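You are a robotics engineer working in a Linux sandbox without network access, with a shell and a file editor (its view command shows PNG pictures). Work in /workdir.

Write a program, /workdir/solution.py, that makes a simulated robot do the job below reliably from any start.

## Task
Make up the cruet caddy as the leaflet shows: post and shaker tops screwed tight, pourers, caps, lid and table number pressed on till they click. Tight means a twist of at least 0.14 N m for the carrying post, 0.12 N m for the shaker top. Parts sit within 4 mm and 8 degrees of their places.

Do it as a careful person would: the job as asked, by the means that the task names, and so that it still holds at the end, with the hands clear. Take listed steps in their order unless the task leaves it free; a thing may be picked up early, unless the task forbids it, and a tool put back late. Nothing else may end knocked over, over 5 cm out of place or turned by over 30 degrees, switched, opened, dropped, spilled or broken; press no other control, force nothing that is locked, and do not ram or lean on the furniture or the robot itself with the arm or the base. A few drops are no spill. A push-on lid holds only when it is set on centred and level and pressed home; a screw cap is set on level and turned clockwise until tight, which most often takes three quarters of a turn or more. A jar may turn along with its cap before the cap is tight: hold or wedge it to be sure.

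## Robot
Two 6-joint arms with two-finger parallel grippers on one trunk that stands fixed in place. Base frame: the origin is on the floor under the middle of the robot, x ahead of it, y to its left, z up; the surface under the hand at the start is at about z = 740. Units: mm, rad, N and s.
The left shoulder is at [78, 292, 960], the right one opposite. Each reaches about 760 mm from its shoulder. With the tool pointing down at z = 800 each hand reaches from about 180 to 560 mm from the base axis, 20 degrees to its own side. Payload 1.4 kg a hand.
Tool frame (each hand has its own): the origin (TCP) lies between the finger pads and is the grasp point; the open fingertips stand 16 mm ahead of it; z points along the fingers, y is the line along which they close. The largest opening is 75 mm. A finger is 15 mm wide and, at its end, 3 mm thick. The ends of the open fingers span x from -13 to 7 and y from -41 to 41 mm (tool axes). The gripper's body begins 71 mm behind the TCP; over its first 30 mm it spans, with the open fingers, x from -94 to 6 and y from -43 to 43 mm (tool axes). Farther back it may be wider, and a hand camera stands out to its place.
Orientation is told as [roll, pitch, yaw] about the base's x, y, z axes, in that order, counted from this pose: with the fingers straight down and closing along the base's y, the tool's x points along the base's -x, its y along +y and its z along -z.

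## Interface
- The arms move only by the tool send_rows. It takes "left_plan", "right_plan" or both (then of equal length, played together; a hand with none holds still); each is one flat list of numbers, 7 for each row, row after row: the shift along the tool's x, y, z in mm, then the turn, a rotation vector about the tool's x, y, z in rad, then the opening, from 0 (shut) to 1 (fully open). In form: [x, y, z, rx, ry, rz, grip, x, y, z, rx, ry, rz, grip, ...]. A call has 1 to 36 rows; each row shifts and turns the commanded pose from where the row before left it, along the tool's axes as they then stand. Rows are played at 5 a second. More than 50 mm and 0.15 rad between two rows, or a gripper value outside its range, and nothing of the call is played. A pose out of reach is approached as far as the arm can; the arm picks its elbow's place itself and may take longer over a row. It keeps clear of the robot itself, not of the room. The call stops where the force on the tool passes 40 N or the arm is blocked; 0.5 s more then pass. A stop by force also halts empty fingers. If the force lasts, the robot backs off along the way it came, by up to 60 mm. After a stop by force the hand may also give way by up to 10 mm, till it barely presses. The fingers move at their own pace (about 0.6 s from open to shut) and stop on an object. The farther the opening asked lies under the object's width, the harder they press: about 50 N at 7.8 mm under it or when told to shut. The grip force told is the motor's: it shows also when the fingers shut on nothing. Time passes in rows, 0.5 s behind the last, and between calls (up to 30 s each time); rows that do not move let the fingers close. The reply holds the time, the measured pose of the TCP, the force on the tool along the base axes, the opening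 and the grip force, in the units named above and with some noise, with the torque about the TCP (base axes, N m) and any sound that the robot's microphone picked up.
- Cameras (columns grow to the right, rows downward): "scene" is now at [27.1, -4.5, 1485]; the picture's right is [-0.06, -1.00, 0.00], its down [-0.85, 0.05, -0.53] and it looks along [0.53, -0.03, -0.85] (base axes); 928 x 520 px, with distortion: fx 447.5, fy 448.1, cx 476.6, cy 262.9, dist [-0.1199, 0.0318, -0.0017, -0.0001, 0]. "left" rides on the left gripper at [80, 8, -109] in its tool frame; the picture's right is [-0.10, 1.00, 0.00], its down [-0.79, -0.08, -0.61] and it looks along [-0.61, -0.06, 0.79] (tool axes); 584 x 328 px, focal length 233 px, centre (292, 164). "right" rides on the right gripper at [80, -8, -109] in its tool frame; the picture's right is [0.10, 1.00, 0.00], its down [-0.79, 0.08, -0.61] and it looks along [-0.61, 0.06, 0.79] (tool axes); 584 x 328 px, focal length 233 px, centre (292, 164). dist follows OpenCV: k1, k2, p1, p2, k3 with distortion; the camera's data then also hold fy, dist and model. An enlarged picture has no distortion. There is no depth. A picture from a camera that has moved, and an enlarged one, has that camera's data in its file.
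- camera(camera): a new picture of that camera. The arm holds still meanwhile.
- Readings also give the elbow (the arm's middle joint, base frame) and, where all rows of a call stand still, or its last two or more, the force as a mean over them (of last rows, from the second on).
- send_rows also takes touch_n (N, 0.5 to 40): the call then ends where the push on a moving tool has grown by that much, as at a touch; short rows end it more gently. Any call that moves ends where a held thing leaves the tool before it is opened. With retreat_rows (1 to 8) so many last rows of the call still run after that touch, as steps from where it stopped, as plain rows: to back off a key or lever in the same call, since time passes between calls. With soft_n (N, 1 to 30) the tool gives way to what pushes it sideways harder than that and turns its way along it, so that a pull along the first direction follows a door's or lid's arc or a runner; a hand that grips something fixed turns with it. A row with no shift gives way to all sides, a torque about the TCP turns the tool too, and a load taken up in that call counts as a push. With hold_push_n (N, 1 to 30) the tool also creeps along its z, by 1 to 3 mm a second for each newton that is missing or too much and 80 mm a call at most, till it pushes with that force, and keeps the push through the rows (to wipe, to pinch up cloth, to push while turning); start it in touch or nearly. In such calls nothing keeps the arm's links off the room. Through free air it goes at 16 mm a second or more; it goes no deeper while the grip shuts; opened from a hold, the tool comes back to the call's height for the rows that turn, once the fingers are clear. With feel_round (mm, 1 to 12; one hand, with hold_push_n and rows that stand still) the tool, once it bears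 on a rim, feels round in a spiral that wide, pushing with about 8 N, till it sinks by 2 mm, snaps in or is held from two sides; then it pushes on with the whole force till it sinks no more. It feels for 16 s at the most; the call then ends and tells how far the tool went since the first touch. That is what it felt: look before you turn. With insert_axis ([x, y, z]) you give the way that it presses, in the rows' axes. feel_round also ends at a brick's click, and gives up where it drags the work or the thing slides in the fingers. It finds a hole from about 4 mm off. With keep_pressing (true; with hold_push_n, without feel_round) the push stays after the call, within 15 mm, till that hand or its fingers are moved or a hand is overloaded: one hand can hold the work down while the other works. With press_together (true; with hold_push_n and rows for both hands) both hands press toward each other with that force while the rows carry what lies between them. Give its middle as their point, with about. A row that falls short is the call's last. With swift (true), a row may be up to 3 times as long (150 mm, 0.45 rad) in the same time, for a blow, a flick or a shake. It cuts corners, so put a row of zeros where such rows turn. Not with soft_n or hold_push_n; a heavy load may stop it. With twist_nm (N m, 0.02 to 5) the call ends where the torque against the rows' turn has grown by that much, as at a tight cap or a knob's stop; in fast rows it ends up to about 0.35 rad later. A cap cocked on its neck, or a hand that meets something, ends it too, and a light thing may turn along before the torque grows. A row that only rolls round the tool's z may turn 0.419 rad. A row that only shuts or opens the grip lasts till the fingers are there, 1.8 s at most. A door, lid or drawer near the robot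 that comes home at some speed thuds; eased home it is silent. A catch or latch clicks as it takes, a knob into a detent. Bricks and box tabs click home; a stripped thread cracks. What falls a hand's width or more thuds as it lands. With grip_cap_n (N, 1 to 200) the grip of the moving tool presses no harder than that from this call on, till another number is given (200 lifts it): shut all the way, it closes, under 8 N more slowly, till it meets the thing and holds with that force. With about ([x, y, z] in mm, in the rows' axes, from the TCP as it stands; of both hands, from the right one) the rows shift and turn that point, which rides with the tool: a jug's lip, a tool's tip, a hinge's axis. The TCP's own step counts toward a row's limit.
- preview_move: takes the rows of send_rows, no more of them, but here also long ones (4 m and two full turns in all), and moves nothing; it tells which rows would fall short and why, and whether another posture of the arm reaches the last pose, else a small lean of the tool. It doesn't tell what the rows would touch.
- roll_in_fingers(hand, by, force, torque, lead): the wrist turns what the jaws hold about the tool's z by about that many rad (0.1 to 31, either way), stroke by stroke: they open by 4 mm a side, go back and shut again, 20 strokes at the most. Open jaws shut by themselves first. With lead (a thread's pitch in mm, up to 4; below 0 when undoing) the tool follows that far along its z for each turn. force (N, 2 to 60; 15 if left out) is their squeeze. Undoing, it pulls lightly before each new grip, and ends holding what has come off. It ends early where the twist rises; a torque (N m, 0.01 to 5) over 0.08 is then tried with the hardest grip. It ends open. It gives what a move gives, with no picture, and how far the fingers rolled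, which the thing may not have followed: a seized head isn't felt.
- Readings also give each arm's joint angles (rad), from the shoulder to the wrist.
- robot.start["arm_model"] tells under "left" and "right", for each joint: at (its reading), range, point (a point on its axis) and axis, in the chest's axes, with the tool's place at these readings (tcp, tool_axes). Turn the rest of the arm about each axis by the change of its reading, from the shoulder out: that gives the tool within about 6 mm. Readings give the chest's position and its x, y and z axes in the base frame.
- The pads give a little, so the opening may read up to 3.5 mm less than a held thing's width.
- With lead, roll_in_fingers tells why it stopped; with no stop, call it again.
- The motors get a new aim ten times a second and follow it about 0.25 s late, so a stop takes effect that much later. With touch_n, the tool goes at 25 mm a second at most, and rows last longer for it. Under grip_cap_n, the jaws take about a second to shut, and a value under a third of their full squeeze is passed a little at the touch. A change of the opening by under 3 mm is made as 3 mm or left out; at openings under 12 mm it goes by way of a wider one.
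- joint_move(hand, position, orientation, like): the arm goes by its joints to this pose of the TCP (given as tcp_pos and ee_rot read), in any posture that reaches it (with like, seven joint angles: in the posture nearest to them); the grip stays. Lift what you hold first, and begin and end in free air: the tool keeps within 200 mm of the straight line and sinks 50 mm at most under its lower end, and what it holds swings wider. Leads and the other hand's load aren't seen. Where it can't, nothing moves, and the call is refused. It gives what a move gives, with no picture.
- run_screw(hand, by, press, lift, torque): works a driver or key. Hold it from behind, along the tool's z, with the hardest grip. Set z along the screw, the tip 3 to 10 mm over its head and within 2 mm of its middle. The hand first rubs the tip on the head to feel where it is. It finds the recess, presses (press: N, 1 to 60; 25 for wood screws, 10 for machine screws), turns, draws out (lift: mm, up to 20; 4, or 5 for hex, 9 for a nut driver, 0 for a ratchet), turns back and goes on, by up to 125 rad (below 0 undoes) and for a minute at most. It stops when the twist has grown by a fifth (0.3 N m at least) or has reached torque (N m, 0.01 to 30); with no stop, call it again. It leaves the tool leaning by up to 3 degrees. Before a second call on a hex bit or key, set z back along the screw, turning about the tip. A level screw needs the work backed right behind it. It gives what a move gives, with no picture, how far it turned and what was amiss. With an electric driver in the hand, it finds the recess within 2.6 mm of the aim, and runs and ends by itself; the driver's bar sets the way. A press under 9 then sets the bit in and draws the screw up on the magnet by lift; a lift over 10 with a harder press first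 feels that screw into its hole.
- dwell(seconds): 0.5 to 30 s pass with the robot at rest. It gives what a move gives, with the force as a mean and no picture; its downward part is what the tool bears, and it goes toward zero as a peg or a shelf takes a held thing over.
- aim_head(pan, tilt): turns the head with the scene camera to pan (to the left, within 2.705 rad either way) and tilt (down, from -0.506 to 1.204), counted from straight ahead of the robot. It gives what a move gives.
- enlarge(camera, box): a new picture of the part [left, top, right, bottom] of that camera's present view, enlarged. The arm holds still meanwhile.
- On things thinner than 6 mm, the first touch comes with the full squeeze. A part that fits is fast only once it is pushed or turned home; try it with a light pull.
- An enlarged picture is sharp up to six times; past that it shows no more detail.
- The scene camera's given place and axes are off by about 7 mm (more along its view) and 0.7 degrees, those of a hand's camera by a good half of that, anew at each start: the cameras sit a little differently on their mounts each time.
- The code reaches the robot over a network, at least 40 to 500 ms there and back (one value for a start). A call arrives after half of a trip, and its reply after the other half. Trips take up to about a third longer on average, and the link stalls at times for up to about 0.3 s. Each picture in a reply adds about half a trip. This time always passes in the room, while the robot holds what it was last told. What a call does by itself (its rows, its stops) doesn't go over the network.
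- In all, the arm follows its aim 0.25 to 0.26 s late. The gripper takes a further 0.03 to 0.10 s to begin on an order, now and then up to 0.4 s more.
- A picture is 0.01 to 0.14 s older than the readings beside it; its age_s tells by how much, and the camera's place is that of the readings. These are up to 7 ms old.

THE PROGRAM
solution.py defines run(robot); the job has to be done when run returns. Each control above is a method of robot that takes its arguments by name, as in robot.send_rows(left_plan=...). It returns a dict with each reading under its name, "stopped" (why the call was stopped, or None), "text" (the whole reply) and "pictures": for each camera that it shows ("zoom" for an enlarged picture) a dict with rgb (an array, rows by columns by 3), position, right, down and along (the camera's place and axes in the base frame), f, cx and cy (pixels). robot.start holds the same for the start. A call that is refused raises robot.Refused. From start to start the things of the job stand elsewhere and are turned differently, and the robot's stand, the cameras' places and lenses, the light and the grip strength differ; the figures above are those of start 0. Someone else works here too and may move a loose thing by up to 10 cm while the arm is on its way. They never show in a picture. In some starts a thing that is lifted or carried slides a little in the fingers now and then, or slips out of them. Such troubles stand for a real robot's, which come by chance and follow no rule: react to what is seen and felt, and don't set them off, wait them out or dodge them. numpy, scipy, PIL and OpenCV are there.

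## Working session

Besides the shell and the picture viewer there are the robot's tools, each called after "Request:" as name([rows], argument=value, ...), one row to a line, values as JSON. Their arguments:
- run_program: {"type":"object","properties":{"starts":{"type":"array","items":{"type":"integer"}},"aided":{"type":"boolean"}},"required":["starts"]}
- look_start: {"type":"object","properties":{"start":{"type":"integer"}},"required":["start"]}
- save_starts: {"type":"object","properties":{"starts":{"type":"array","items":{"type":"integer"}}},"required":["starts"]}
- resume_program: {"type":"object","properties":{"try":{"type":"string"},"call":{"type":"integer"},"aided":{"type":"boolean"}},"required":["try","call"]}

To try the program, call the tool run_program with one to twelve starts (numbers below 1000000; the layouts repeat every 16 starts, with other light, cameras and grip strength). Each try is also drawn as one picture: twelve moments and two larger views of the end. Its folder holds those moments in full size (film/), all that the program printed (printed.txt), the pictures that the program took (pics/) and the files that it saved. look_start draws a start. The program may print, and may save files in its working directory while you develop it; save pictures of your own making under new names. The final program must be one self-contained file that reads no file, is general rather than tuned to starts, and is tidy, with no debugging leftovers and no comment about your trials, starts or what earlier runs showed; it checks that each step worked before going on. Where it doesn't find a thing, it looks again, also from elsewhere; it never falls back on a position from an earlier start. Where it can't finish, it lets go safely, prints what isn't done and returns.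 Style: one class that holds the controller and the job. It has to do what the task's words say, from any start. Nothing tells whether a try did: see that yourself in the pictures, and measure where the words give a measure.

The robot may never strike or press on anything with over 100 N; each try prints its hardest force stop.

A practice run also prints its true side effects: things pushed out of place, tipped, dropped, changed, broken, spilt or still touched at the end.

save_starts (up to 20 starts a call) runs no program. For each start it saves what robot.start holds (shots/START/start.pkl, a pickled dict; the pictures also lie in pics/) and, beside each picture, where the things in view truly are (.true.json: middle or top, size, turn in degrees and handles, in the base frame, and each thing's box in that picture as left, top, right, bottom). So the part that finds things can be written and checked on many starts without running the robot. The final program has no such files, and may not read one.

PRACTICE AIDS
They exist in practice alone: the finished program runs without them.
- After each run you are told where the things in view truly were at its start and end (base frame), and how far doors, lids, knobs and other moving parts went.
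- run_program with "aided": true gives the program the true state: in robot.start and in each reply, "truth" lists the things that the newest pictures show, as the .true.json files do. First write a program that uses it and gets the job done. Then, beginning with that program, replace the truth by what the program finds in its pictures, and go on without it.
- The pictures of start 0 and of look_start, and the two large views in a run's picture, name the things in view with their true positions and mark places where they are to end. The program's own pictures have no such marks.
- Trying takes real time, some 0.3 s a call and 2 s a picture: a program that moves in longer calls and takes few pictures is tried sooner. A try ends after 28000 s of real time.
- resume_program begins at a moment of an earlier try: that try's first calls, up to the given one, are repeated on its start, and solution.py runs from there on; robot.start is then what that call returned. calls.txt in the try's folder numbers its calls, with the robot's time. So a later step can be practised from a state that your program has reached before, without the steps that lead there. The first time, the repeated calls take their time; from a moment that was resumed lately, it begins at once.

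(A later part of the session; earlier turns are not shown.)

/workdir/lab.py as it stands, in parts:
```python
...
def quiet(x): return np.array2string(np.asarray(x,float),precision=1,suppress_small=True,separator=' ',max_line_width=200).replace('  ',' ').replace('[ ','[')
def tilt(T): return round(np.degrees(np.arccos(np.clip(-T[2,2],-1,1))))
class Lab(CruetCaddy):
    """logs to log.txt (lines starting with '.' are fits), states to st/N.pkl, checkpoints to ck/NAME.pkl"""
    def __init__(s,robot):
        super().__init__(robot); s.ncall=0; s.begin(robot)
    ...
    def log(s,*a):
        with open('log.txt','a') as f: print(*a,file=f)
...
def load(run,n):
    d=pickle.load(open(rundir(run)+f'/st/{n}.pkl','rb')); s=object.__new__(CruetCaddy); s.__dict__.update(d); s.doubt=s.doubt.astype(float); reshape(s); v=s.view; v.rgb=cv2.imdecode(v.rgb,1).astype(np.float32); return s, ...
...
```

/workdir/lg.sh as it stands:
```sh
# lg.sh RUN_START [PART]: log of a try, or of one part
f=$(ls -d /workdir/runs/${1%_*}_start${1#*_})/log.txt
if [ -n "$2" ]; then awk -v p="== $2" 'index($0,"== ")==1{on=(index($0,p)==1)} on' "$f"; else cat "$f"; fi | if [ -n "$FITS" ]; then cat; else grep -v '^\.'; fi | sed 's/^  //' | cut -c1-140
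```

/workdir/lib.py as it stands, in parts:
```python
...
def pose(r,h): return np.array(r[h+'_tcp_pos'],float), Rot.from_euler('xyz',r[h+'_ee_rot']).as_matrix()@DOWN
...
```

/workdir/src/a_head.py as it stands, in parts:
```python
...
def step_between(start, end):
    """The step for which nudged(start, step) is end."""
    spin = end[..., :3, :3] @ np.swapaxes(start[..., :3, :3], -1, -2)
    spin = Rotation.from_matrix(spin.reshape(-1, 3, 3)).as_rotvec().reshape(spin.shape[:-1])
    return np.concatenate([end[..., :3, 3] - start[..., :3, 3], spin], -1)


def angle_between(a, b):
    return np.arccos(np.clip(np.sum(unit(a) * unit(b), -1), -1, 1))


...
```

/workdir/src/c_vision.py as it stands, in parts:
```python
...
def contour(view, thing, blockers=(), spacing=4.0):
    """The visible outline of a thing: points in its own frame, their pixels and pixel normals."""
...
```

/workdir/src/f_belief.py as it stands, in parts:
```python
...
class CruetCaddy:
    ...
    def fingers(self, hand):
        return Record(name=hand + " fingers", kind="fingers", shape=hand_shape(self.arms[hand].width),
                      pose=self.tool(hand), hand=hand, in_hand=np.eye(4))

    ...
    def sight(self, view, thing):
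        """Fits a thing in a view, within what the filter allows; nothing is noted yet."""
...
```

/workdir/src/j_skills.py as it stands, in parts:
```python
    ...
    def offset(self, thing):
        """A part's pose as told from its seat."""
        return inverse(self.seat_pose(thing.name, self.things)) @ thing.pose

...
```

```bash
cd /workdir; rm -rf runs/047*/pics; ./lg.sh 047_38 | head -90
```

```text
#13 scan scene: found most missing []
#22 l NOT SEEN block n423 sup 0.44 sur 23
#24 l NOT SEEN block n366 sup 0.29 sur 6
== corners #38
#38 drag False
== post #39 clock 101 real 211
#46 s MOVED block [-50.3 -56.4  0.  0.  0.  -0.3]
#48 move post cost 0.3 right place  from[560.9 -357.3] tilt 20 z118
#50 r NOT SEEN stand n156 sup 0.17 sur 2
#51 r NOT SEEN post n160 sup 0.28 sur 19
#54 r NOT SEEN post n171 sup 0.28 sur 12
#58 grip w45.6
#58 RECOVER the fingers missed the post
#67 move post cost 0.4 right place  from[560.3 -357. ] tilt 19 z118
#69 r NOT SEEN stand n73 sup 0.16 sur 0
#70 r NOT SEEN post n146 sup 0.11 sur 8
#73 r NOT SEEN post n223 sup 0.19 sur 4
#78 grip w46.2
#78 RECOVER the fingers missed the post
#88 move post cost 0.7 right place  from[560.2 -357. ] tilt 20 z118
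#90 r NOT SEEN block n252 sup 0.36 sur 2
#90 r NOT SEEN stand n187 sup 0.15 sur 1
#91 r NOT SEEN post n147 sup 0.34 sur 3
#94 r NOT SEEN post n177 sup 0.32 sur 6
#99 grip w45.7
#99 RECOVER the fingers missed the post
#108 move post cost 0.9 right place  from[560. -356.8] tilt 15 z118
#110 r NOT SEEN stand n88 sup 0.22 sur 5
#111 r NOT SEEN post n134 sup 0.23 sur 5
#114 r NOT SEEN post n125 sup 0.20 sur 9
#118 grip w45.6
#118 RECOVER the fingers missed the post
#127 move post cost 1.0 right place  from[560. -356.8] tilt 14 z118
#129 r NOT SEEN block n74 sup 0.34 sur 14
#129 r NOT SEEN stand n121 sup 0.22 sur 2
#130 r NOT SEEN post n132 sup 0.33 sur 23
#131 RECOVER the post is not where it was
#140 move post cost 2.9 right place  from[560. -356.7] tilt 46 z120
#143 r NOT SEEN post n139 sup 0.11 sur 1
#146 r NOT SEEN post n186 sup 0.22 sur 5
#147 RECOVER the post is not where it was
#156 move post cost 2.9 right place  from[560.1 -356.9] tilt 39 z119
#159 r NOT SEEN post n156 sup 0.25 sur 1
#160 RECOVER the post is not where it was
#169 move post cost 3.4 right place  from[560.2 -356.9] tilt 53 z120
#171 r NOT SEEN stand n29 sup 0.20 sur 2
#172 r NOT SEEN post n151 sup 0.38 sur 4
#175 r NOT SEEN post n170 sup 0.43 sur 1
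#179 grip w46.4
#179 RECOVER the fingers missed the post
#189 move post cost 4.5 right place  from[560.2 -357.1] tilt 29 z119
#191 r NOT SEEN block n37 sup 0.32 sur 2
#191 r NOT SEEN stand n77 sup 0.21 sur 2
#192 r NOT SEEN post n67 sup 0.17 sur 14
#193 RECOVER the post is not where it was
#203 move post cost 4.5 right place  from[560.2 -357.1] tilt 30 z119
#205 r NOT SEEN block n34 sup 0.14 sur 1
#205 r NOT SEEN stand n104 sup 0.17 sur 1
#206 r NOT SEEN post n59 sup 0.17 sur 7
#209 r NOT SEEN post n57 sup 0.19 sur 6
#213 grip w45.7
#213 RECOVER the fingers missed the post
FAILED post
== menu #216 clock 302 real 373
#223 move menu cost 2.8 right place  from[649.5 -111.3] tilt 45 z104
#226 r NOT SEEN menu n259 sup 0.40 sur 13
#229 r NOT SEEN menu n281 sup 0.23 sur 2
#233 grip w21.9
#233 RECOVER the fingers missed the menu
#241 move menu cost 2.9 right place  from[650. -111.3] tilt 45 z104
#243 r NOT SEEN block n258 sup 0.26 sur 3
#243 r NOT SEEN stand n47 sup 0.25 sur 0
#244 r NOT SEEN menu n236 sup 0.53 sur 34
#247 r MOVED menu [-0. -6.6 -0. -0.3 8.6 -2. ]
#255 grip w21.9
#255 RECOVER the fingers missed the menu
#264 s MOVED menu [1.4 6.2 -1.5 0.3 -8.6 2. ]
#264 move menu cost 5.5 right place  from[651.5 -111.6] tilt 75 z106
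#269 r NOT SEEN menu n206 sup 0.31 sur 2
#270 s NOT SEEN menu n172 sup 0.36 sur 6
#270 RECOVER the menu is not where it was
#278 move menu cost 7.3 right place  from[652.5 -112. ] tilt 30 z85
#280 r NOT SEEN block n125 sup 0.26 sur 3
#280 r NOT SEEN stand n93 sup 0.29 sur 3
#281 r NOT SEEN menu n207 sup 0.42 sur 1
#284 r NOT SEEN menu n226 sup 0.43 sur 3
#289 grip w21.9
#289 RECOVER the fingers missed the menu
#297 move menu cost 7.5 right place  from[652.3 -111.7] tilt 60 z87
#300 r NOT SEEN menu n255 sup 0.13 sur 1
```

```bash
cd /workdir && FITS=1 ./lg.sh 047_38 | sed -n '20,62p'; for r in 24 58 49; do grep -E '^END' runs/047_start$r/log.txt; done; grep END runs/047_start38/log.txt
```

```text
. #13 s cap 2: n57 sup 0.78 sur 0 size - d[2.3 -2.7 -4.7 -0. -0.  0.5]
#13 scan scene: found most missing []
. #14 l left fingers: n64 sup 0.96 sur 2 size - d[2.3 0.7 3.5 0.1 0.1 -0.1]
. #16 l block: n341 sup 0.95 sur 1 size 0 d[6.6 -8.1 2. -2.8 -0.4 -0.5]
. #18 l block: n286 sup 0.89 sur 0 size 0 d[0.3 -1.7 2.2 -0.1 -0.1 -0.3]
. #20 l block: n364 sup 0.90 sur 1 size 0 d[-0.4 -0.9 -1.4 0.2 -0.1 -0. ]
#22 l NOT SEEN block n423 sup 0.44 sur 23
#24 l NOT SEEN block n366 sup 0.29 sur 6
. #26 r right fingers: n64 sup 0.95 sur 1 size - d[-0.3 -0.1 -3.3 0.1 -0.1 -0.2]
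. #28 r block: n262 sup 0.61 sur 15 size 0 d[-49.2 -76.1 -14.3 -6.6  1.2  0.1]
. #30 r block: n236 sup 0.89 sur 30 size 0 d[-23.4 -4.2 -15.1  3.2  3.1 -0.2]
. #32 r block: n331 sup 0.90 sur 11 size 0 d[10.2 6.5 16.  1.6 -1.3 0.6]
. #34 r block: n296 sup 0.97 sur 14 size 3 d[-7.7 -8.4 5.5 0.1 0.2 0.1]
. #36 r block: n297 sup 0.95 sur 14 size 0 d[-2.4 -0.4 1.6 0.3 0.1 0.1]
== corners #38
#38 drag False
== post #39 clock 101 real 211
. #46 s block: n595 sup 0.94 sur 4 size 40 d[-50.7 -56.5  0.7  0.  0.  -0.3]
#46 s MOVED block [-50.3 -56.4  0.  0.  0.  -0.3]
. #47 s leaflet: n317 sup 0.81 sur 4 size 1 d[1.4 0. -0.8 0.1 0.  0.1]
. #48 s post: n176 sup 0.84 sur 0 size 1 d[-0.1 0. -0.4 0.1 0.1 -0. ]
#48 move post cost 0.3 right place  from[560.9 -357.3] tilt 20 z118
#50 r NOT SEEN stand n156 sup 0.17 sur 2
#51 r NOT SEEN post n160 sup 0.28 sur 19
. #52 s post: n171 sup 0.86 sur 0 size 0 d[-0.3 0.1 0.1 0.  0.1 -0. ]
#54 r NOT SEEN post n171 sup 0.28 sur 12
. #55 s post: n164 sup 0.85 sur 0 size 0 d[-0.5 0.2 0.2 0.1 0.1 -0. ]
#58 grip w45.6
#58 RECOVER the fingers missed the post
. #67 s post: n176 sup 0.85 sur 0 size 1 d[-0.1 0. -0.4 0.1 0.2 -0. ]
#67 move post cost 0.4 right place  from[560.3 -357. ] tilt 19 z118
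#69 r NOT SEEN stand n73 sup 0.16 sur 0
#70 r NOT SEEN post n146 sup 0.11 sur 8
. #71 s post: n206 sup 0.73 sur 0 size 0 d[0.1 -0. -0.1 -0. -0. -0. ]
#73 r NOT SEEN post n223 sup 0.19 sur 4
. #74 s post: n206 sup 0.83 sur 0 size 0 d[0.2 -0.1 0. -0. -0.1 -0. ]
#78 grip w46.2
#78 RECOVER the fingers missed the post
. #88 s post: n176 sup 0.85 sur 0 size 1 d[-0. -0. -0.5 0.1 0.2 0. ]
#88 move post cost 0.7 right place  from[560.2 -357. ] tilt 20 z118
#90 r NOT SEEN block n252 sup 0.36 sur 2
#90 r NOT SEEN stand n187 sup 0.15 sur 1
#91 r NOT SEEN post n147 sup 0.34 sur 3
END #1603 clock 2561.3 real 1846
END #1600 clock 2120.8 real 1506
END #1452 clock 1849.9 real 1346
END #1580 clock 6889.5 real 9041
```

```bash
cd /workdir && ./lg.sh 047_38 | grep -vE 'NOT SEEN' | sed -n '45,400p' | grep -E '==|RECOVER|STOP|FAILED' | awk '{$1=""; print}' | uniq -c | tail -n 42; grep -h MOVED runs/038*/log.txt runs/047_start{24,58,49}/log.txt | cut -c1-100 | head -30
```

```text
      7  RECOVER the fingers missed the menu
      1  menu
      1  napkins #413 clock 586 real 561
     10  RECOVER the fingers missed the napkins
      1  napkins
      1  oil #621 clock 836 real 760
      1  vinegar #675 clock 891 real 800
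      1  pourer 1 #741 clock 964 real 847
      1  RECOVER the pourer 1 is not where it was
      1  RECOVER the fingers missed the pourer 1
      1  RECOVER the pourer 1 is not where it was
      1  STOP stopped in row 1 (right hand): the force on the tool passed its limit at 40 N (the readings are from after the stop); the commande
      1  RECOVER the fingers missed the pourer 1
      2  RECOVER the pourer 1 is not where it was
      1  STOP stopped in row 1 (right hand): the force on the tool passed its limit at 40 N (the readings are from after the stop); the commande
      1  RECOVER the fingers missed the pourer 1
      1  RECOVER the pourer 1 is not where it was
      1  STOP stopped in row 1 (right hand): the force on the tool passed its limit at 40 N (the readings are from after the stop); the commande
      1  RECOVER the fingers missed the pourer 1
      1  RECOVER the pourer 1 is not where it was
      1  pourer 1
      1  pourer 2 #922 clock 1187 real 1011
     10  RECOVER the pourer 2 is not where it was
      1  pourer 2
      1  salt #1053 clock 1387 real 1178
      1  pot #1107 clock 1441 real 1224
      1  pepper #1168 clock 1508 real 1274
      1  top 1 #1227 clock 1573 real 1321
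      1  top 2 #1347 clock 1748 real 1428
      9  RECOVER no free way for the right arm
      1  top 2
      1  lid #1433 clock 2768 real 3184
     10  RECOVER no free way for the right arm
      1  lid
      1  review #1466
  #294 s MOVED holder [16.3 -5.3 -0.  -0.1 -0.3 -17.6]
  #1123 r MOVED cap 1 [3.  -6.1 -13.5 -9.3  2.7 -0.1]
  #1166 r MOVED menu [0.1 0.  0.1 -0.2 -4.6 -6.3]
  #1535 s MOVED cap 2 [11.1 52.5 -0.  0. -0. 29.2]
  #547 s MOVED holder [10.6 -1.3 0.  0.3 -0.3 -4.6]
  #1347 l MOVED cap 1 [0.3 11.1 3.4 14.6 25. -2.3]
  #1422 r MOVED menu [0.5 -0.6 -2.3 5.9 5.1 4. ]
  #201 l MOVED post [-10.9  1.5  0.9  0.7  5.3  0. ]
  #224 l MOVED post [-13.3  1.9  1.5  1.  6.5 -0.2]
  #247 l MOVED post [-11.8  2.1  2.3  1.  5.7  0.2]
  #268 l MOVED post [-11.8  1.8  0.9  0.7  5.4  0.4]
  #291 l MOVED post [-14.6  2.1  3.1  1.1  7.2 -0.2]
  #1342 s MOVED napkins [1.7 10.9 14.2 14.1 -5.5 -2.9]
  #1345 l MOVED napkins [3.9 -4.5 -5.2 -0.7 5.4 -1.3]
  #1346 s MOVED napkins [3.6 4.9 4.6 0.6 -9.4 -0.1]
  #1349 l MOVED napkins [-5.2 -0.3 -3.4 -0.1 5.6 4.7]
  #1538 s MOVED pourer 1 [-1.4 12.9 0. -0. -0.  3.6]
  #68 s MOVED block [1.3 -0.9 0.  0.  0. 10.8]
  #118 s MOVED block [0.1  2.8  0.  0.  0. -10.4]
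  #461 s MOVED holder [2.6 -1. -0. -0.4 -0.8 -7.5]
  #795 r MOVED pourer 2 [-2.7 0.7 -1.  2.8 8.4 -0.1]
  #815 r MOVED pourer 2 [0.1 -0.8  5.7 -12.2 -6.3 -1.4]
  #887 s MOVED cap 2 [-15.3  7.5 -0.  0.  -0. 178.8]
  #334 s MOVED holder [-8.2 -0.2 -0.  -0.1  0.1 -16.5]
  #789 r MOVED cap 1 [1.1 -0.9 1.6 -5.5 9.8 0.4]
```

```bash
cd /workdir && ./lg.sh 047_24 | grep -vE 'twist|inspected|grip w' | cut -c1-110
```

```text
#13 scan scene: found most missing ['cap 2']
#22 scan scene: found [] missing ['cap 2']
#49 scan left: found ['cap 2'] missing []
== corners #50
#50 drag [-49.4 34.3  0. ]
#68 s MOVED block [1.3 -0.9 0.  0.  0. 10.8]
#70 dragged [-44.7 30.7  0.  0.  -0.  10.5]
== post #71 clock 180 real 262
#77 move post cost 1.3 right place  from[622. -360.7] tilt 40 z119
#87 move post cost 0.0 right place  
#110 lowered left 1.3 F[1.3, 0.3, 9.7] off[1.  0.1 -1.5] 1deg tilt 39
#116 arc left 150deg tilt 30
== number #253 clock 505 real 416
#260 move number cost 2.6 left place  from[343. -175.9] tilt 30 z15
#274 move number cost 1.0 left place  
#301 lowered left 2.2 F[-2.1, 1.4, 7.7] off[0.3 -0.1 0.2] 1deg tilt 30
#303 heard snap
#304 pressed 20: peak 14.8 went[-0.2 0.2 0.8]
== menu #311 clock 584 real 463
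#318 move menu cost 12.7 left place  from[579.1 -145.7] tilt 62 z105
#327 move menu cost 3.4 left place  
#348 lowered left -1.2 F[-1.6, 0.2, 0.3] off[4.4 1.3 14.3] 11deg tilt 72
#349 hooked True F[-8.1, 1.0, 1.0] off[0.9 0.8 11.9] 5deg
#358 lowered left 0.8 F[-3.4, 1.5, 8.3]  tilt 63
== napkins #369 clock 668 real 514
#375 s NOT SEEN holder n332 sup 0.19 sur 2
#385 scan scene: found [] missing ['holder']
#385 move napkins cost 5.2 right table [310. -150.5] from[491.6 -322.5] tilt 0 z64
#395 move napkins cost 5.2 right table [310. -150.5] 
#404 lowered left 10.8 F[-2.0, -3.1, 13.1]  tilt 1
#414 s NOT SEEN holder n331 sup 0.26 sur 7
#423 scan scene: found [] missing ['holder']
#423 move napkins cost 1.2 left place  from[308.7 -149.6] tilt 45 z66
#433 move napkins cost 0.2 left place  
#455 lowered left -0.8 F[1.0, 0.1, 0.2] off[3.2 0.1 14.2] 10deg tilt 55
#456 hooked True F[0.8, 1.2, 1.1] off[0.4 1. 12.7] 0deg
#465 lowered left 2.0 F[-6.9, 2.7, 10.1]  tilt 46
== oil #476 clock 827 real 636
#483 s NOT SEEN holder n328 sup 0.27 sur 9
#492 scan scene: found [] missing ['holder']
#492 move oil cost 2.8 left place  from[668. 135.3] tilt 54 z56
#503 move oil cost 0.0 left place  
#515 witness at 333 angle 90
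#539 lowered left 3.2 F[-9.5, 2.3, 13.5] off[1.  2.8 -1.5] 1deg tilt 56
== vinegar #546 clock 923 real 701
#555 s NOT SEEN holder n331 sup 0.26 sur 7
#564 scan scene: found [] missing ['holder']
#564 move vinegar cost 3.3 left place  from[538.6 489.5] tilt 30 z45
#578 move vinegar cost 2.2 left place  
#591 witness at 507 angle 69
#615 lowered left 0.5 F[-0.6, 0.5, 4.1] off[-0.9 1.2 -1.5] 0deg tilt 30
== pourer 1 #622 clock 1041 real 790
#631 s NOT SEEN holder n331 sup 0.25 sur 7
#640 scan scene: found [] missing ['holder']
#640 move pourer 1 cost 5.1 right place  from[348.5 -73.3] tilt 10 z15
#650 move pourer 1 cost 4.9 right place  
#660 witness at 336 angle 95
#682 lowered left 3.6 F[-1.0, -1.5, 3.3] off[-0.2 -0.1 1.6] 1deg tilt 83
#685 pressed 8: peak 10.0 went[1.4 0.5 2.1]
#706 lowered left 9.1 F[6.0, -3.6, 4.1]  tilt 32
#709 heard snap
#710 pressed 32: peak 18.7 went[-0.6 1.1 0.1]
== pourer 2 #717 clock 1190 real 878
#724 s NOT SEEN holder n328 sup 0.29 sur 12
#733 scan scene: found [] missing ['holder']
#733 move pourer 2 cost 3.1 right place  from[320.6 -275.6] tilt 10 z40
#735 r NOT SEEN block n39 sup 0.38 sur 1
#743 move pourer 2 cost 0.0 right place  
#753 witness at 249 angle 108
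#775 lowered left 2.6 F[-2.7, -2.8, 3.3] off[1.6 0.1 0.6] 1deg tilt 82
#778 pressed 8: peak 11.1 went[1.1 -0.6 0.8]
#795 lowered left 9.7 F[4.9, -1.2, 10.5]  tilt 10
#798 heard snap
#799 pressed 32: peak 17.0 went[0.7 0.1 0. ]
== cap 1 #806 clock 1326 real 968
#813 s NOT SEEN holder n328 sup 0.28 sur 11
#822 scan scene: found [] missing ['holder']
#822 shove? cap 1 at[692.6  5.7] cost inf False
#822 move cap 1 cost 18.8 right place  from[692.6  5.7] tilt 53 z13
#832 move cap 1 cost 2.1 right place  
#842 witness at 250 angle 65
#862 lowered left 2.1 F[6.4, 1.5, 4.4] off[1.1 2.8 0.1] 2deg tilt 40
#864 pressed 8: peak 9.7 went[-1.  0.9 1.6]
#885 lowered left 8.7 F[5.0, -2.2, 5.8]  tilt 33
#889 heard snap
#890 pressed 32: peak 20.2 went[0.9 0.4 -0.1]
== cap 2 #897 clock 1457 real 1051
#904 s NOT SEEN holder n331 sup 0.26 sur 7
#913 scan scene: found [] missing ['holder']
#913 move cap 2 cost 10.8 right table [421.5 -168.6] from[670.6 -123.5] tilt 50 z8
#923 move cap 2 cost 9.6 right table [421.5 -168.6] 
#935 lowered left 10.3 F[-4.4, -2.9, 13.1]  tilt 55
#945 s NOT SEEN holder n328 sup 0.28 sur 11
#954 scan scene: found [] missing ['holder']
#954 move cap 2 cost 1.7 right place  from[429.4 -165.4] tilt 10 z9
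#964 move cap 2 cost 1.2 right place  
#974 witness at 273 angle 113
#991 lowered left 1.5 F[-1.1, -1.5, 2.2] off[1.7 -0.2 -0.5] 1deg tilt 81
#994 pressed 8: peak 12.4 went[0.4 0.2 0.8]
#1017 lowered left 8.7 F[4.4, -0.8, 8.8]  tilt 21
#1020 heard snap
#1021 pressed 32: peak 14.7 went[0.3 1.4 1.4]
== pot #1028 clock 1648 real 1185
#1035 s NOT SEEN holder n328 sup 0.28 sur 10
#1044 scan scene: found [] missing ['holder']
#1044 move pot cost 3.8 left place  from[673.7 317.2] tilt 48 z36
#1054 move pot cost 2.4 left place  
#1065 witness at 287 angle 87
#1083 lowered left 2.5 F[-6.3, 3.3, 10.1] off[-0.6 0.2 -0.5] 1deg tilt 50
== salt #1090 clock 1734 real 1255
#1098 s NOT SEEN holder n331 sup 0.26 sur 8
#1107 scan scene: found [] missing ['holder']
#1107 move salt cost 0.6 left place  from[431.7 471.1] tilt 0 z37
#1109 l NOT SEEN block n79 sup 0.20 sur 1
#1117 move salt cost 1.2 left place  
#1127 witness at 362 angle 86
#1147 lowered left 1.4 F[-0.7, 0.4, 9.2] off[0.3 0.5 -1.2] 0deg tilt 0
== pepper #1154 clock 1829 real 1325
#1162 s NOT SEEN holder n328 sup 0.27 sur 9
#1171 scan scene: found [] missing ['holder']
#1171 move pepper cost 1.4 left place  from[313.9 263.8] tilt 15 z37
#1182 move pepper cost 1.6 left place  
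#1192 witness at 392 angle 75
#1216 lowered left 0.7 F[1.1, -2.6, 5.5] off[-0.4 1.1 -1.3] 0deg tilt 15
== top 1 #1223 clock 1931 real 1398
#1231 s NOT SEEN holder n328 sup 0.28 sur 10
#1240 scan scene: found [] missing ['holder']
#1240 move top 1 cost 1.3 right place  from[351.1 20.7] tilt 0 z14
#1250 move top 1 cost 1.3 right place  
#1262 witness at 339 angle 98
#1282 lowered left 1.3 F[4.8, 5.1, 8.7] off[-0.2 0.3 -1.1] 1deg tilt 1
#1288 arc right 155deg tilt 48
== top 2 #1367 clock 2199 real 1572
#1374 s NOT SEEN holder n328 sup 0.27 sur 10
#1383 scan scene: found [] missing ['holder']
#1383 move top 2 cost 2.7 left place  from[628.8 236. ] tilt 40 z13
#1394 move top 2 cost 1.4 left place  
#1405 witness at 305 angle 101
#1421 lowered left 3.9 F[-7.3, 2.4, 12.2] off[4.2 2. -0.2] 1deg tilt 41
#1427 arc left 155deg tilt 40
== lid #1501 clock 2442 real 1740
#1508 s NOT SEEN holder n328 sup 0.27 sur 10
#1517 scan scene: found [] missing ['holder']
#1517 move lid cost 1.8 left place  from[417.7 243.4] tilt 0 z16
#1527 move lid cost 1.9 left place  
#1538 witness at 349 angle 97
#1563 heard snap
#1563 lowered left 2.0 F[1.8, -2.4, 11.2] off[-1.  0.8 -1.6] 0deg tilt 1
== review #1569
#1586 s NOT SEEN salt n344 sup 0.44 sur 8
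#1591 s NOT SEEN pepper n215 sup 0.79 sur 33
#1595 s NOT SEEN top 1 n224 sup 0.81 sur 36
#1599 s NOT SEEN top 2 n230 sup 0.39 sur 5
END #1603 clock 2561.3 real 1846
```

```bash
cd /workdir && cat show.py | head -30; K=1.0 C=2 ./py show.py 047_24 317:holder 375:holder 1586:salt,block 1599:"top 2"
```

```text
"""show.py RUN[_START] n:thing,thing ... overlays fits (or with prefix ~ the prior belief) on logged picture n"""
from lab import *
ims=[]
for a in sys.argv[2:]:
    if a[0]=='@': sys.argv[1]=a[1:]; continue
    n,*names=a.split(':'); s,v=load(sys.argv[1],n); names=[x.replace('_',' ') for x in names[0].split(',')] if names and names[0] else []; F=[]
    for nm in names:
        if nm[0]=='~': F.append(s.things[nm[1:]]); continue
        f=s.sight(v,s.things[nm])
        if f: F.append(f); print(n,nm,f.seen,round(f.support,2),round(f.surprise,1),quiet(step_between(s.things[nm].pose,f.pose)*[1,1,1,57,57,57]))
    k=float(os.environ.get('K',1)); im=draw(v,F,s.blockers(v),s=k*584/v.size[0],gamma=.75)
    ims.append(cv2.resize(im if v.camera=='scene' else im[::-1,::-1],(int(584*k),int(328*k))))
grid(ims,min(len(ims),int(os.environ.get('C',2))))
317 holder 214 0.78 5.5 [1.2 -0.5 -1.7 0. -0.8 -0.2]
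375 holder 332 0.2 1.0 [0.3 0. -0.7 -0.1 0.2 0.1]
1586 salt 349 0.45 8.0 [-4.2 -1.7 7.7 0.1 -0.1 0. ]
1586 block 213 0.88 2.3 [-0.2 0.2 0.1 -0. -0.  0. ]
1599 top 2 230 0.41 4.2 [-4. -1.9 7.5 0.6 -0.6 -0.6]
```

View /workdir/tmp/a.png

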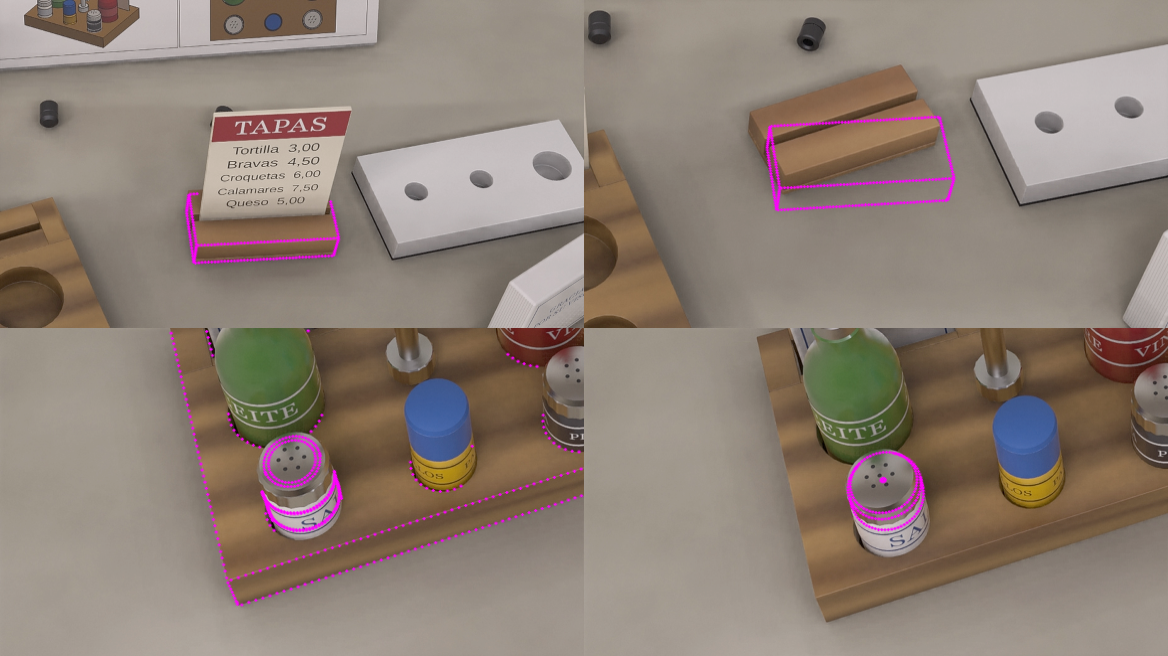

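```bash
cd /workdir && FITS=1 ./lg.sh 047_24 'top 2' | grep -vE 'block|stand|holder' | tail -n 42 | cut -c1-120; grep -h 'inspected top' runs/047_start{58,49}/log.txt; ./lg.sh 047_58 review;  ./lg.sh 047_49 review
```

```text
. #1386 l top 2: n198 sup 0.65 sur 4 size 0 d[-1.3 2.  0.1 0.3 0.1 0.6]
. #1388 l top 2: n334 sup 0.77 sur 3 size 0 d[0.1 0.8 0.2 0.1 -0.1 -0.4]
#1392 grip w33.8
. #1394 l top 2: n272 sup 0.76 sur 18 size 0 d[3.8 -0.3 1.9 -0.2 -1.3 0. ]
#1394 move top 2 cost 1.4 left place  
. #1397 l salt: n257 sup 0.80 sur 2 size 0 d[-0.2 0.3 0.5 -0.1 -0.4 -0.1]
. #1397 l top 2: n149 sup 0.70 sur 2 size 1 d[1.4 -0.7 -0.4 -0.3 -0.2 0. ]
. #1398 s salt: n225 sup 0.85 sur 1 size 0 d[-0.5 -0.4 1.6 -0.3 -0.1 -0.1]
. #1398 s hidden top 2
. #1403 l salt: n251 sup 0.73 sur 3 size 0 d[-0.4 0.4 0.6 -0.1 -0.3 -0.1]
. #1403 l top 2: n148 sup 0.77 sur 1 size 0.5 d[1.3 -0.5 -0.5 -0.1 0.  0. ]
. #1404 s hidden salt
. #1404 s hidden top 2
#1405 witness at 305 angle 101
. #1408 r salt: n220 sup 0.71 sur 3 size 0 d[-0. -0.3 -0.3 0.3 0.1 0. ]
. #1408 r top 2: n75 sup 0.84 sur 4 size 0.5 d[-1.  3.3 -0.8 0.4 0.8 0. ]
. #1409 s hidden salt
. #1409 s hidden top 2
. #1410 l salt: n250 sup 0.73 sur 3 size 0 d[-0.5 0.2 0.6 -0.2 -0.3 -0. ]
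. #1410 l top 2: n148 sup 0.79 sur 2 size 0.5 d[1.2 -0.5 -0.5 -0.3 -0.3 0. ]
#1421 lowered left 3.9 F[-7.3, 2.4, 12.2] off[4.2 2. -0.2] 1deg tilt 41
. #1426 l top 2: n247 sup 0.74 sur 0 size 0 d[-0.5 -0.  0.3 0.4 0.  0. ]
. #1427 s top 2: n125 sup 0.81 sur 2 size 0 d[-1.8 0.1 2.9 -0.1 -0.2 -0. ]
#1427 inspected top 2 off[-0.3 -0.3 0.3] 0deg true-est[14.8 1.4 -0.8] tilt 0
#1427 arc left 155deg tilt 40
. #1431 l top 2: n198 sup 0.72 sur 1 size 0 d[0.4 0.3 -0.3 0.4 0.1 -0. ]
. #1433 l top 2: n342 sup 0.73 sur 2 size 0 d[0.8 0.2 0.1 -0.2 -0. -0. ]
. #1440 l top 2: n213 sup 0.71 sur 1 size 0 d[-0.4 -0. -0.1 0.2 0.1 -0. ]
#1443 twist 0.2 f12 to 155  M0.07 F[-2.5, 1.4, 16.5]
. #1448 l top 2: n214 sup 0.81 sur 6 size 0 d[0.7 -1.5 0.  0.1 0.2 0.1]
#1453 twist 0.2 f12 to 310  M0.05 F[-2.1, -1.3, 11.8]
. #1458 l top 2: n211 sup 0.74 sur 1 size 0 d[0.2 -0.  0.2 0.3 -0.1 0. ]
#1462 twist 0.2 f12 to 465  M0.05 F[-2.9, 1.0, 16.3]
. #1467 l top 2: n209 sup 0.77 sur 1 size 0 d[0.1 -0.7 0.2 0.1 0.1 0. ]
#1471 twist 0.2 f12 to 620  M0.03 F[-3.4, 0.7, 17.5]
. #1476 l top 2: n210 sup 0.76 sur 1 size 0 d[-0.2 -0.9 0.2 0.3 -0.3 0. ]
#1482 twist 0.2 f17 to 761 TIGHT M-0.08 F[0.8, 1.2, 3.4]
. #1487 l top 2: n204 sup 0.72 sur 3 size 0 d[-1.1 -0.6 0.1 0.1 0.1 -0. ]
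#1493 twist 0.2 f17 to 763 TIGHT M-0.04 F[-3.6, 3.9, 1.6]
. #1499 l top 2: n231 sup 0.76 sur 1 size 0 d[-0.9 -0.6 0. -0.3 -0.  0.1]
. #1500 s top 2: n107 sup 0.84 sur 2 size 0 d[-2.7 -1.1 3.6 0. -0.3 0. ]
#1500 inspected top 2 off[0.4 -1.2 -6.1] 1deg true-est[14.7 0.6 -0.4] tilt 0
  #1322 inspected top 1 off[-0.1 -0.1 0.6] 0deg true-est[4.5 8.3 -0.8] tilt 0
  #1401 inspected top 1 off[-0.4 -0.4 -5.4] 1deg true-est[4.3 8.5 -0.7] tilt 0
  #1447 inspected top 2 off[0.5 0.1 0.3] 0deg true-est[5.4 8.3 -0.9] tilt 0
  #1518 inspected top 2 off[1.4 -1.2 -6.2] 1deg true-est[3.9 7.7 -0.3] tilt 0
  #1159 inspected top 1 off[0. 0.3 0.2] 0deg true-est[5.2 5.7 -0.2] tilt 0
  #1236 inspected top 1 off[0.8 0.3 -5. ] 0deg true-est[4.2 4.6 -1. ] tilt 0
  #1287 inspected top 2 off[0.1 -0.4 0.3] 0deg true-est[3.6 4.7 -0.6] tilt 0
  #1367 inspected top 2 off[-2.1 0.2 -5.9] 0deg true-est[3.2 4.8 -0.4] tilt 0
== review #1578
END #1600 clock 2120.8 real 1506
== review #1430
END #1452 clock 1849.9 real 1346
```

```bash
cd /workdir && ./lg.sh 047_58 'pourer 2' | cut -c1-120; ./lg.sh 047_49 'cap 1' | cut -c1-160;  ./lg.sh 047_49 | grep -E 'shove|early|STOP|drag' | cut -c1-150
```

```text
== pourer 2 #764 clock 1093 real 813
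#770 move pourer 2 cost 11.6 right table [374.3 -42.1] from[691.7 -101.6] tilt 50 z18
#778 grip w22.4
#780 move pourer 2 cost 11.3 right place  
#790 witness at 417 angle 62
#795 r MOVED pourer 2 [-2.7 0.7 -1.  2.8 8.4 -0.1]
#807 lowered left 8.6 F[-0.4, -0.1, 4.2] off[-0.7 -1.5 6.6] 2deg tilt 44
#810 pressed 8: peak 11.7 went[0.4 0. 1.9]
#815 r MOVED pourer 2 [0.1 -0.8  5.7 -12.2 -6.3 -1.4]
#826 inspected pourer 2 off[-1.9 -0.7 4.3] 14deg true-est[3.7 8.3 -0.8] tilt 14
#826 RECOVER the pourer 2 does not sit in its place
#834 move pourer 2 cost 3.7 left place  from[525.2 55.5] tilt 40 z42
#843 grip w6.2
#845 move pourer 2 cost 0.0 left place  
#871 lowered left 2.1 F[2.6, -0.8, 6.9] off[-1.3 -2.2 0. ] 1deg tilt 32
#873 heard snap
#874 pressed 8: peak 11.2 went[-0.8 1.8 -0.2]
#880 inspected pourer 2 off[-0.2 -0.3 -0.3] 0deg true-est[3.8 7.9 0. ] tilt 0
== cap 1 #679 clock 896 real 700
#685 move cap 1 cost 1.7 right place  from[485.1 -285.1] tilt 10 z9
#692 grip w13.4
#694 move cap 1 cost 1.2 right place  
#704 witness at 319 angle 86
#723 lowered left 8.0 F[-1.6, -1.3, 3.1] off[3.8 0.9 6. ] 2deg tilt 82
#725 pressed 8: peak 9.8 went[0.8 0.2 1.1]
#727 heard thud
#735 l NOT SEEN cap 1 n144 sup 0.27 sur 2
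#736 s NOT SEEN cap 1 n135 sup 0.27 sur 7
#740 s NOT SEEN cap 1 n124 sup 0.27 sur 6
#740 inspected cap 1 off[0.9 0.3 -0.3] 1deg true-est[77.7 152.7 -152.5] tilt 0
#744 r NOT SEEN cap 1 n114 sup 0.24 sur 13
#745 s NOT SEEN cap 1 n123 sup 0.29 sur 5
#745 RECOVER the cap 1 is not where it was
#765 lowered left -0.6 F[4.6, 4.3, 7.4]  tilt 8
#774 STOP stopped in row 2 (right hand): the force on the tool passed its limit at 42 N (the readings are from after the stop); the commande
#776 pressed 32: peak 31.6 went[-5.7 -0.7 -6.9]
#785 r NOT SEEN cap 1 n67 sup 0.37 sur 6
#789 r MOVED cap 1 [1.1 -0.9 1.6 -5.5 9.8 0.4]
#790 s NOT SEEN cap 1 n102 sup 0.23 sur 5
#790 inspected cap 1 off[6.8 -6.4 -4.8] 15deg true-est[68.6 154. -147.6] tilt 0
#790 RECOVER the cap 1 does not sit in its place
#797 s NOT SEEN cap 1 n87 sup 0.25 sur 6
#806 scan scene: found ['cap 1'] missing []
#806 move cap 1 cost 2.4 left place  from[541. 129.8] tilt 30 z11
#814 grip w13.4
#816 move cap 1 cost 1.3 left place  
#826 witness at 307 angle 50
#847 lowered left 2.9 F[3.2, -1.9, 9.8] off[0.5 -5.5 0. ] 1deg tilt 31
#850 pressed 8: peak 13.8 went[-1.1 2.2 1.1]
#852 heard snap
#856 inspected cap 1 off[0.4 0.2 -0. ] 1deg true-est[3.8 4.8 0.2] tilt 1
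#38 drag False
#38 shove? pourer 1 at[509.4 -377.6] cost 13.1 right by[-65.  0.5  0. ] tilt 0
#38 early pourer 1 shove 13.1 False
#43 shove? pourer 1 at[509.5 -377.5] cost 13.1 right by[-65.  0.7  0. ] tilt 0
#43 early pourer 1 shove 13.1 False
#774 STOP stopped in row 2 (right hand): the force on the tool passed its limit at 42 N (the readings are from after the stop); the commande
```

```bash
cd /workdir && FITS=1 ./lg.sh 047_49 'cap 1' | grep -vE 'block|stand|holder' | sed -n '14,48p' | cut -c1-120; cat > tmp/t2.py <<'EOF'
from lab import *
for n in (1499,1500,1537,1569,1586,1599):
    try: s,v=load('047_24',n)
    except Exception as e: print(n,'-'); continue
    print(n,[(k,quiet(s.offset(s.things[k])[:3,3]),round(np.degrees(angle_between(s.offset(s.things[k])[:3,2],Z)),1)) for k in('salt','top 2','pepper','top 1')],quiet(s.things['block'].pose[:3,3]),quiet(s.scene_error*[1,1,1,57,57,57]))
EOF
./py tmp/t2.py; K=0.9 C=3 ./py show.py 047_49 706:~cap_1 707:~cap_1 708:~cap_1 709:~cap_1 731:cap_1 739:cap_1 2>&1 | tail -3
```

```text
. #698 s pourer 2: n65 sup 0.85 sur 4 size 0 d[0.9 -0.9 -1.1 -0. -0.1 0. ]
. #698 s hidden cap 1
. #702 r pourer 2: n91 sup 0.86 sur 2 size 0 d[-0.  0.7 0.4 -0.1 0.1 -0. ]
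. #702 r cap 1: n78 sup 0.69 sur 0 size 0.5 d[-0.8 -0.6 -0.4 0.  0.2 -0. ]
. #703 s hidden pourer 2
. #703 s hidden cap 1
#704 witness at 319 angle 86
. #707 l pourer 2: n103 sup 0.66 sur 1 size 0 d[0. -1.5 0.1 -0.2 -0.1 -0.1]
. #707 l hidden cap 1
. #708 s hidden pourer 2
. #708 s hidden cap 1
. #709 r pourer 2: n87 sup 0.88 sur 1 size 0 d[0.3 0.2 0.2 -0.2 0.1 -0. ]
. #709 r cap 1: n78 sup 0.69 sur 0 size 0.5 d[-0.5 -0.2 -0.2 0.2 0.3 -0. ]
#723 lowered left 8.0 F[-1.6, -1.3, 3.1] off[3.8 0.9 6. ] 2deg tilt 82
#725 pressed 8: peak 9.8 went[0.8 0.2 1.1]
#727 heard thud
. #730 r hidden cap 1
. #731 s hidden cap 1
#735 l NOT SEEN cap 1 n144 sup 0.27 sur 2
#736 s NOT SEEN cap 1 n135 sup 0.27 sur 7
. #739 l cap 1: n147 sup 0.50 sur 5 size 0 d[-0.  5.  1.5 -0.9 0.6 -0.1]
#740 s NOT SEEN cap 1 n124 sup 0.27 sur 6
#740 inspected cap 1 off[0.9 0.3 -0.3] 1deg true-est[77.7 152.7 -152.5] tilt 0
#744 r NOT SEEN cap 1 n114 sup 0.24 sur 13
#745 s NOT SEEN cap 1 n123 sup 0.29 sur 5
#745 RECOVER the cap 1 is not where it was
. #751 r cap 1: n121 sup 0.57 sur 15 size 3 d[7.3 -0.2 -5.5 0.5 1.9 -0. ]
. #753 r cap 1: n175 sup 0.49 sur 6 size 0 d[-0.1 -0. -2.6 0.7 0.1 0.1]
#765 lowered left -0.6 F[4.6, 4.3, 7.4]  tilt 8
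#774 STOP stopped in row 2 (right hand): the force on the tool passed its limit at 42 N (the readings are from after the
#776 pressed 32: peak 31.6 went[-5.7 -0.7 -6.9]
. #781 r cap 1: n148 sup 0.55 sur 5 size 4 d[4.3 -1.3 -4.9 -2.5 1.  0. ]
. #782 s hidden cap 1
#785 r NOT SEEN cap 1 n67 sup 0.37 sur 6
. #786 s hidden cap 1
1499 [('salt', '[1.1 1. 0.3]', 0.3), ('top 2', '[0.3 -0.6 -5.8]', 0.8), ('pepper', '[1. 1. 0.]', 0.5), ('top 1', '[-0.2 -2. -6.2]', 0.3)] [469.7 89.9 740.1] [3.9 4.8 -7.6 0. -0.3 0.1]
1500 [('salt', '[1.1 1. 0.3]', 0.3), ('top 2', '[0.5 -1.1 -6.1]', 0.7), ('pepper', '[1. 1. 0.]', 0.5), ('top 1', '[-0.2 -2. -6.2]', 0.3)] [469.6 89.9 740.1] [3.9 4.8 -7.6 0. -0.3 0.1]
1537 [('salt', '[1.1 1. 0.3]', 0.3), ('top 2', '[-0. -1.4 -6.1]', 0.7), ('pepper', '[1. 1. 0.]', 0.5), ('top 1', '[-0.2 -2. -6.2]', 0.3)] [469.6 89.3 740.1] [3.9 4.7 -7.6 0. -0.3 0.1]
1569 [('salt', '[1.1 1. 0.3]', 0.3), ('top 2', '[-0.1 -1.4 -6.1]', 0.7), ('pepper', '[1. 1. 0.]', 0.5), ('top 1', '[-0.2 -2. -6.3]', 0.3)] [469.5 89.4 740.1] [3.9 4.8 -7.6 0. -0.3 0.1]
1586 [('salt', '[1.1 1. 0.3]', 0.3), ('top 2', '[-0.1 -1.4 -6.1]', 0.7), ('pepper', '[1. 1. 0.]', 0.5), ('top 1', '[-0.2 -2. -6.3]', 0.3)] [469.7 88.8 740.1] [3.8 4.8 -7.5 0. -0.3 0.1]
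1599 [('salt', '[1.2 -0.9 0.9]', 1.7), ('top 2', '[-0.2 -1.4 -6. ]', 0.7), ('pepper', '[-0.1 0.1 -0.2]', 1.5), ('top 1', '[-0.3 0.3 -5.3]', 1.1)] [469.7 88.9 740.2] [3.8 4.9 -7.5 0. -0.3 0.1]
731 cap 1 3 0.0 0.0 [-3.5 -4. -3.1 0.1 -0.7 2.6]
739 cap 1 147 0.48 5.4 [-0.1 5.  1.2 -0.1 1.1 -0.1]
```

View /workdir/tmp/a.png

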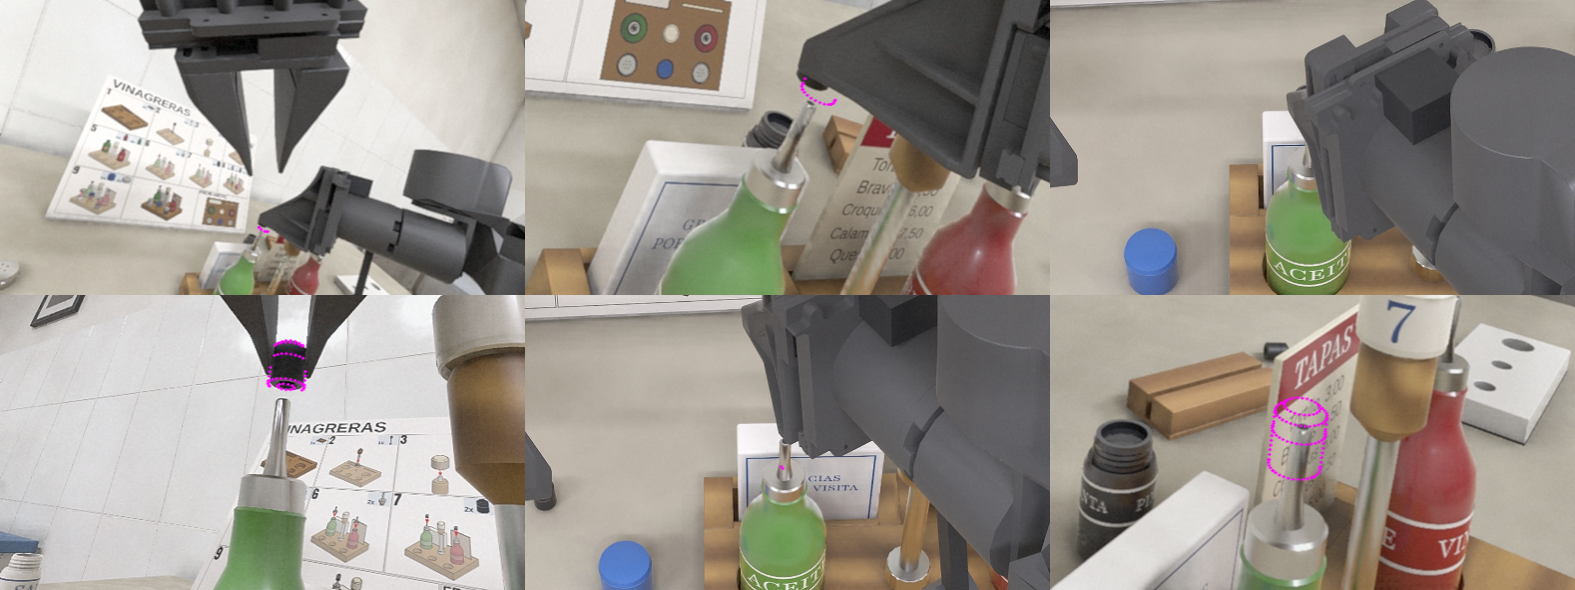

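```bash
cd /workdir && cat > tmp/t2.py <<'EOF'
import re,glob,numpy as np,collections
D=collections.defaultdict(list)
for f in glob.glob('runs/047_start[245]*/log.txt')+glob.glob('runs/038_start3[349]/log.txt'):
    for l in open(f):
        m=re.match(r'\. #(\d+) (\w) ([a-z]+).*?: n(\d+) sup ([\d.]+) sur (\d+)',l)
        if m: D[m[3],'s' if m[2]=='s' else 'h'].append(float(m[5]))
for k in sorted({k for k,_ in D}):
    print(k.ljust(8),' | '.join(f"{c} n{len(D[k,c]):4d} "+' '.join(f'{x:.2f}' for x in np.percentile(D[k,c],[2,10,25,50])) for c in 'hs' if D[k,c]))
EOF
./py tmp/t2.py; cat > tmp/t3.py <<'EOF'
from lab import *
for run,n,h,nm in (('047_49',707,'right','cap 1'),('047_49',708,'right','cap 1')):
    s,v=load(run,n)
    for t in (s.fingers(h),s.things[nm]):
        f=s.sight(v,t)
        if f: print(n,t.name,f.seen,round(f.support,2),round(f.surprise,1),quiet(step_between(t.pose,f.pose)*[1,1,1,57,57,57]),quiet(np.sqrt(np.diag(f.spread))*[1,1,1,57,57,57]),len(contour(v,t)[0]))
EOF
./py tmp/t3.py
```

```text
block    h n 889 0.76 0.83 0.88 0.91 | s n 197 0.80 0.82 0.85 0.89
cap      h n 160 0.50 0.62 0.72 0.78 | s n  70 0.50 0.53 0.72 0.81
holder   s n  12 0.53 0.64 0.64 0.67
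leaflet  s n   9 0.72 0.74 0.75 0.78
left     h n   6 0.91 0.91 0.91 0.92
lid      h n  35 0.75 0.79 0.80 0.82 | s n  20 0.80 0.82 0.83 0.85
menu     h n 139 0.69 0.76 0.80 0.84 | s n  80 0.58 0.78 0.88 0.91
napkins  h n 158 0.69 0.78 0.83 0.86 | s n  49 0.52 0.54 0.71 0.83
number   h n  35 0.78 0.82 0.85 0.87 | s n  36 0.78 0.82 0.85 0.89
oil      h n  91 0.68 0.74 0.78 0.82 | s n  33 0.79 0.81 0.82 0.85
pepper   h n  48 0.68 0.72 0.74 0.77 | s n  32 0.62 0.75 0.79 0.82
post     h n 125 0.69 0.72 0.74 0.77 | s n  54 0.74 0.76 0.78 0.80
pot      h n  48 0.68 0.72 0.77 0.81 | s n  27 0.77 0.78 0.81 0.82
pourer   h n 152 0.63 0.69 0.74 0.79 | s n  89 0.61 0.68 0.75 0.79
right    h n   6 0.90 0.91 0.92 0.96
salt     h n  48 0.72 0.74 0.77 0.81 | s n  25 0.60 0.84 0.86 0.87
stand    h n 113 0.70 0.83 0.87 0.91 | s n   7 0.78 0.79 0.83 0.90
top      h n 159 0.69 0.73 0.75 0.78 | s n  58 0.68 0.71 0.75 0.81
vinegar  h n 105 0.65 0.72 0.74 0.78 | s n  29 0.81 0.83 0.84 0.86
707 right fingers 25 0.85 0.7 [-0.1 -0.  0. -0.1 0.3 0.1] [1.7 1.5 1.6 0.4 0.5 0.4] 25
707 cap 1 14 0.92 5.5 [4.7 1.6 2.7 0. -0.6 0.2] [3.6 3.1 2.4 1.3 1.4 1.6] 97
```

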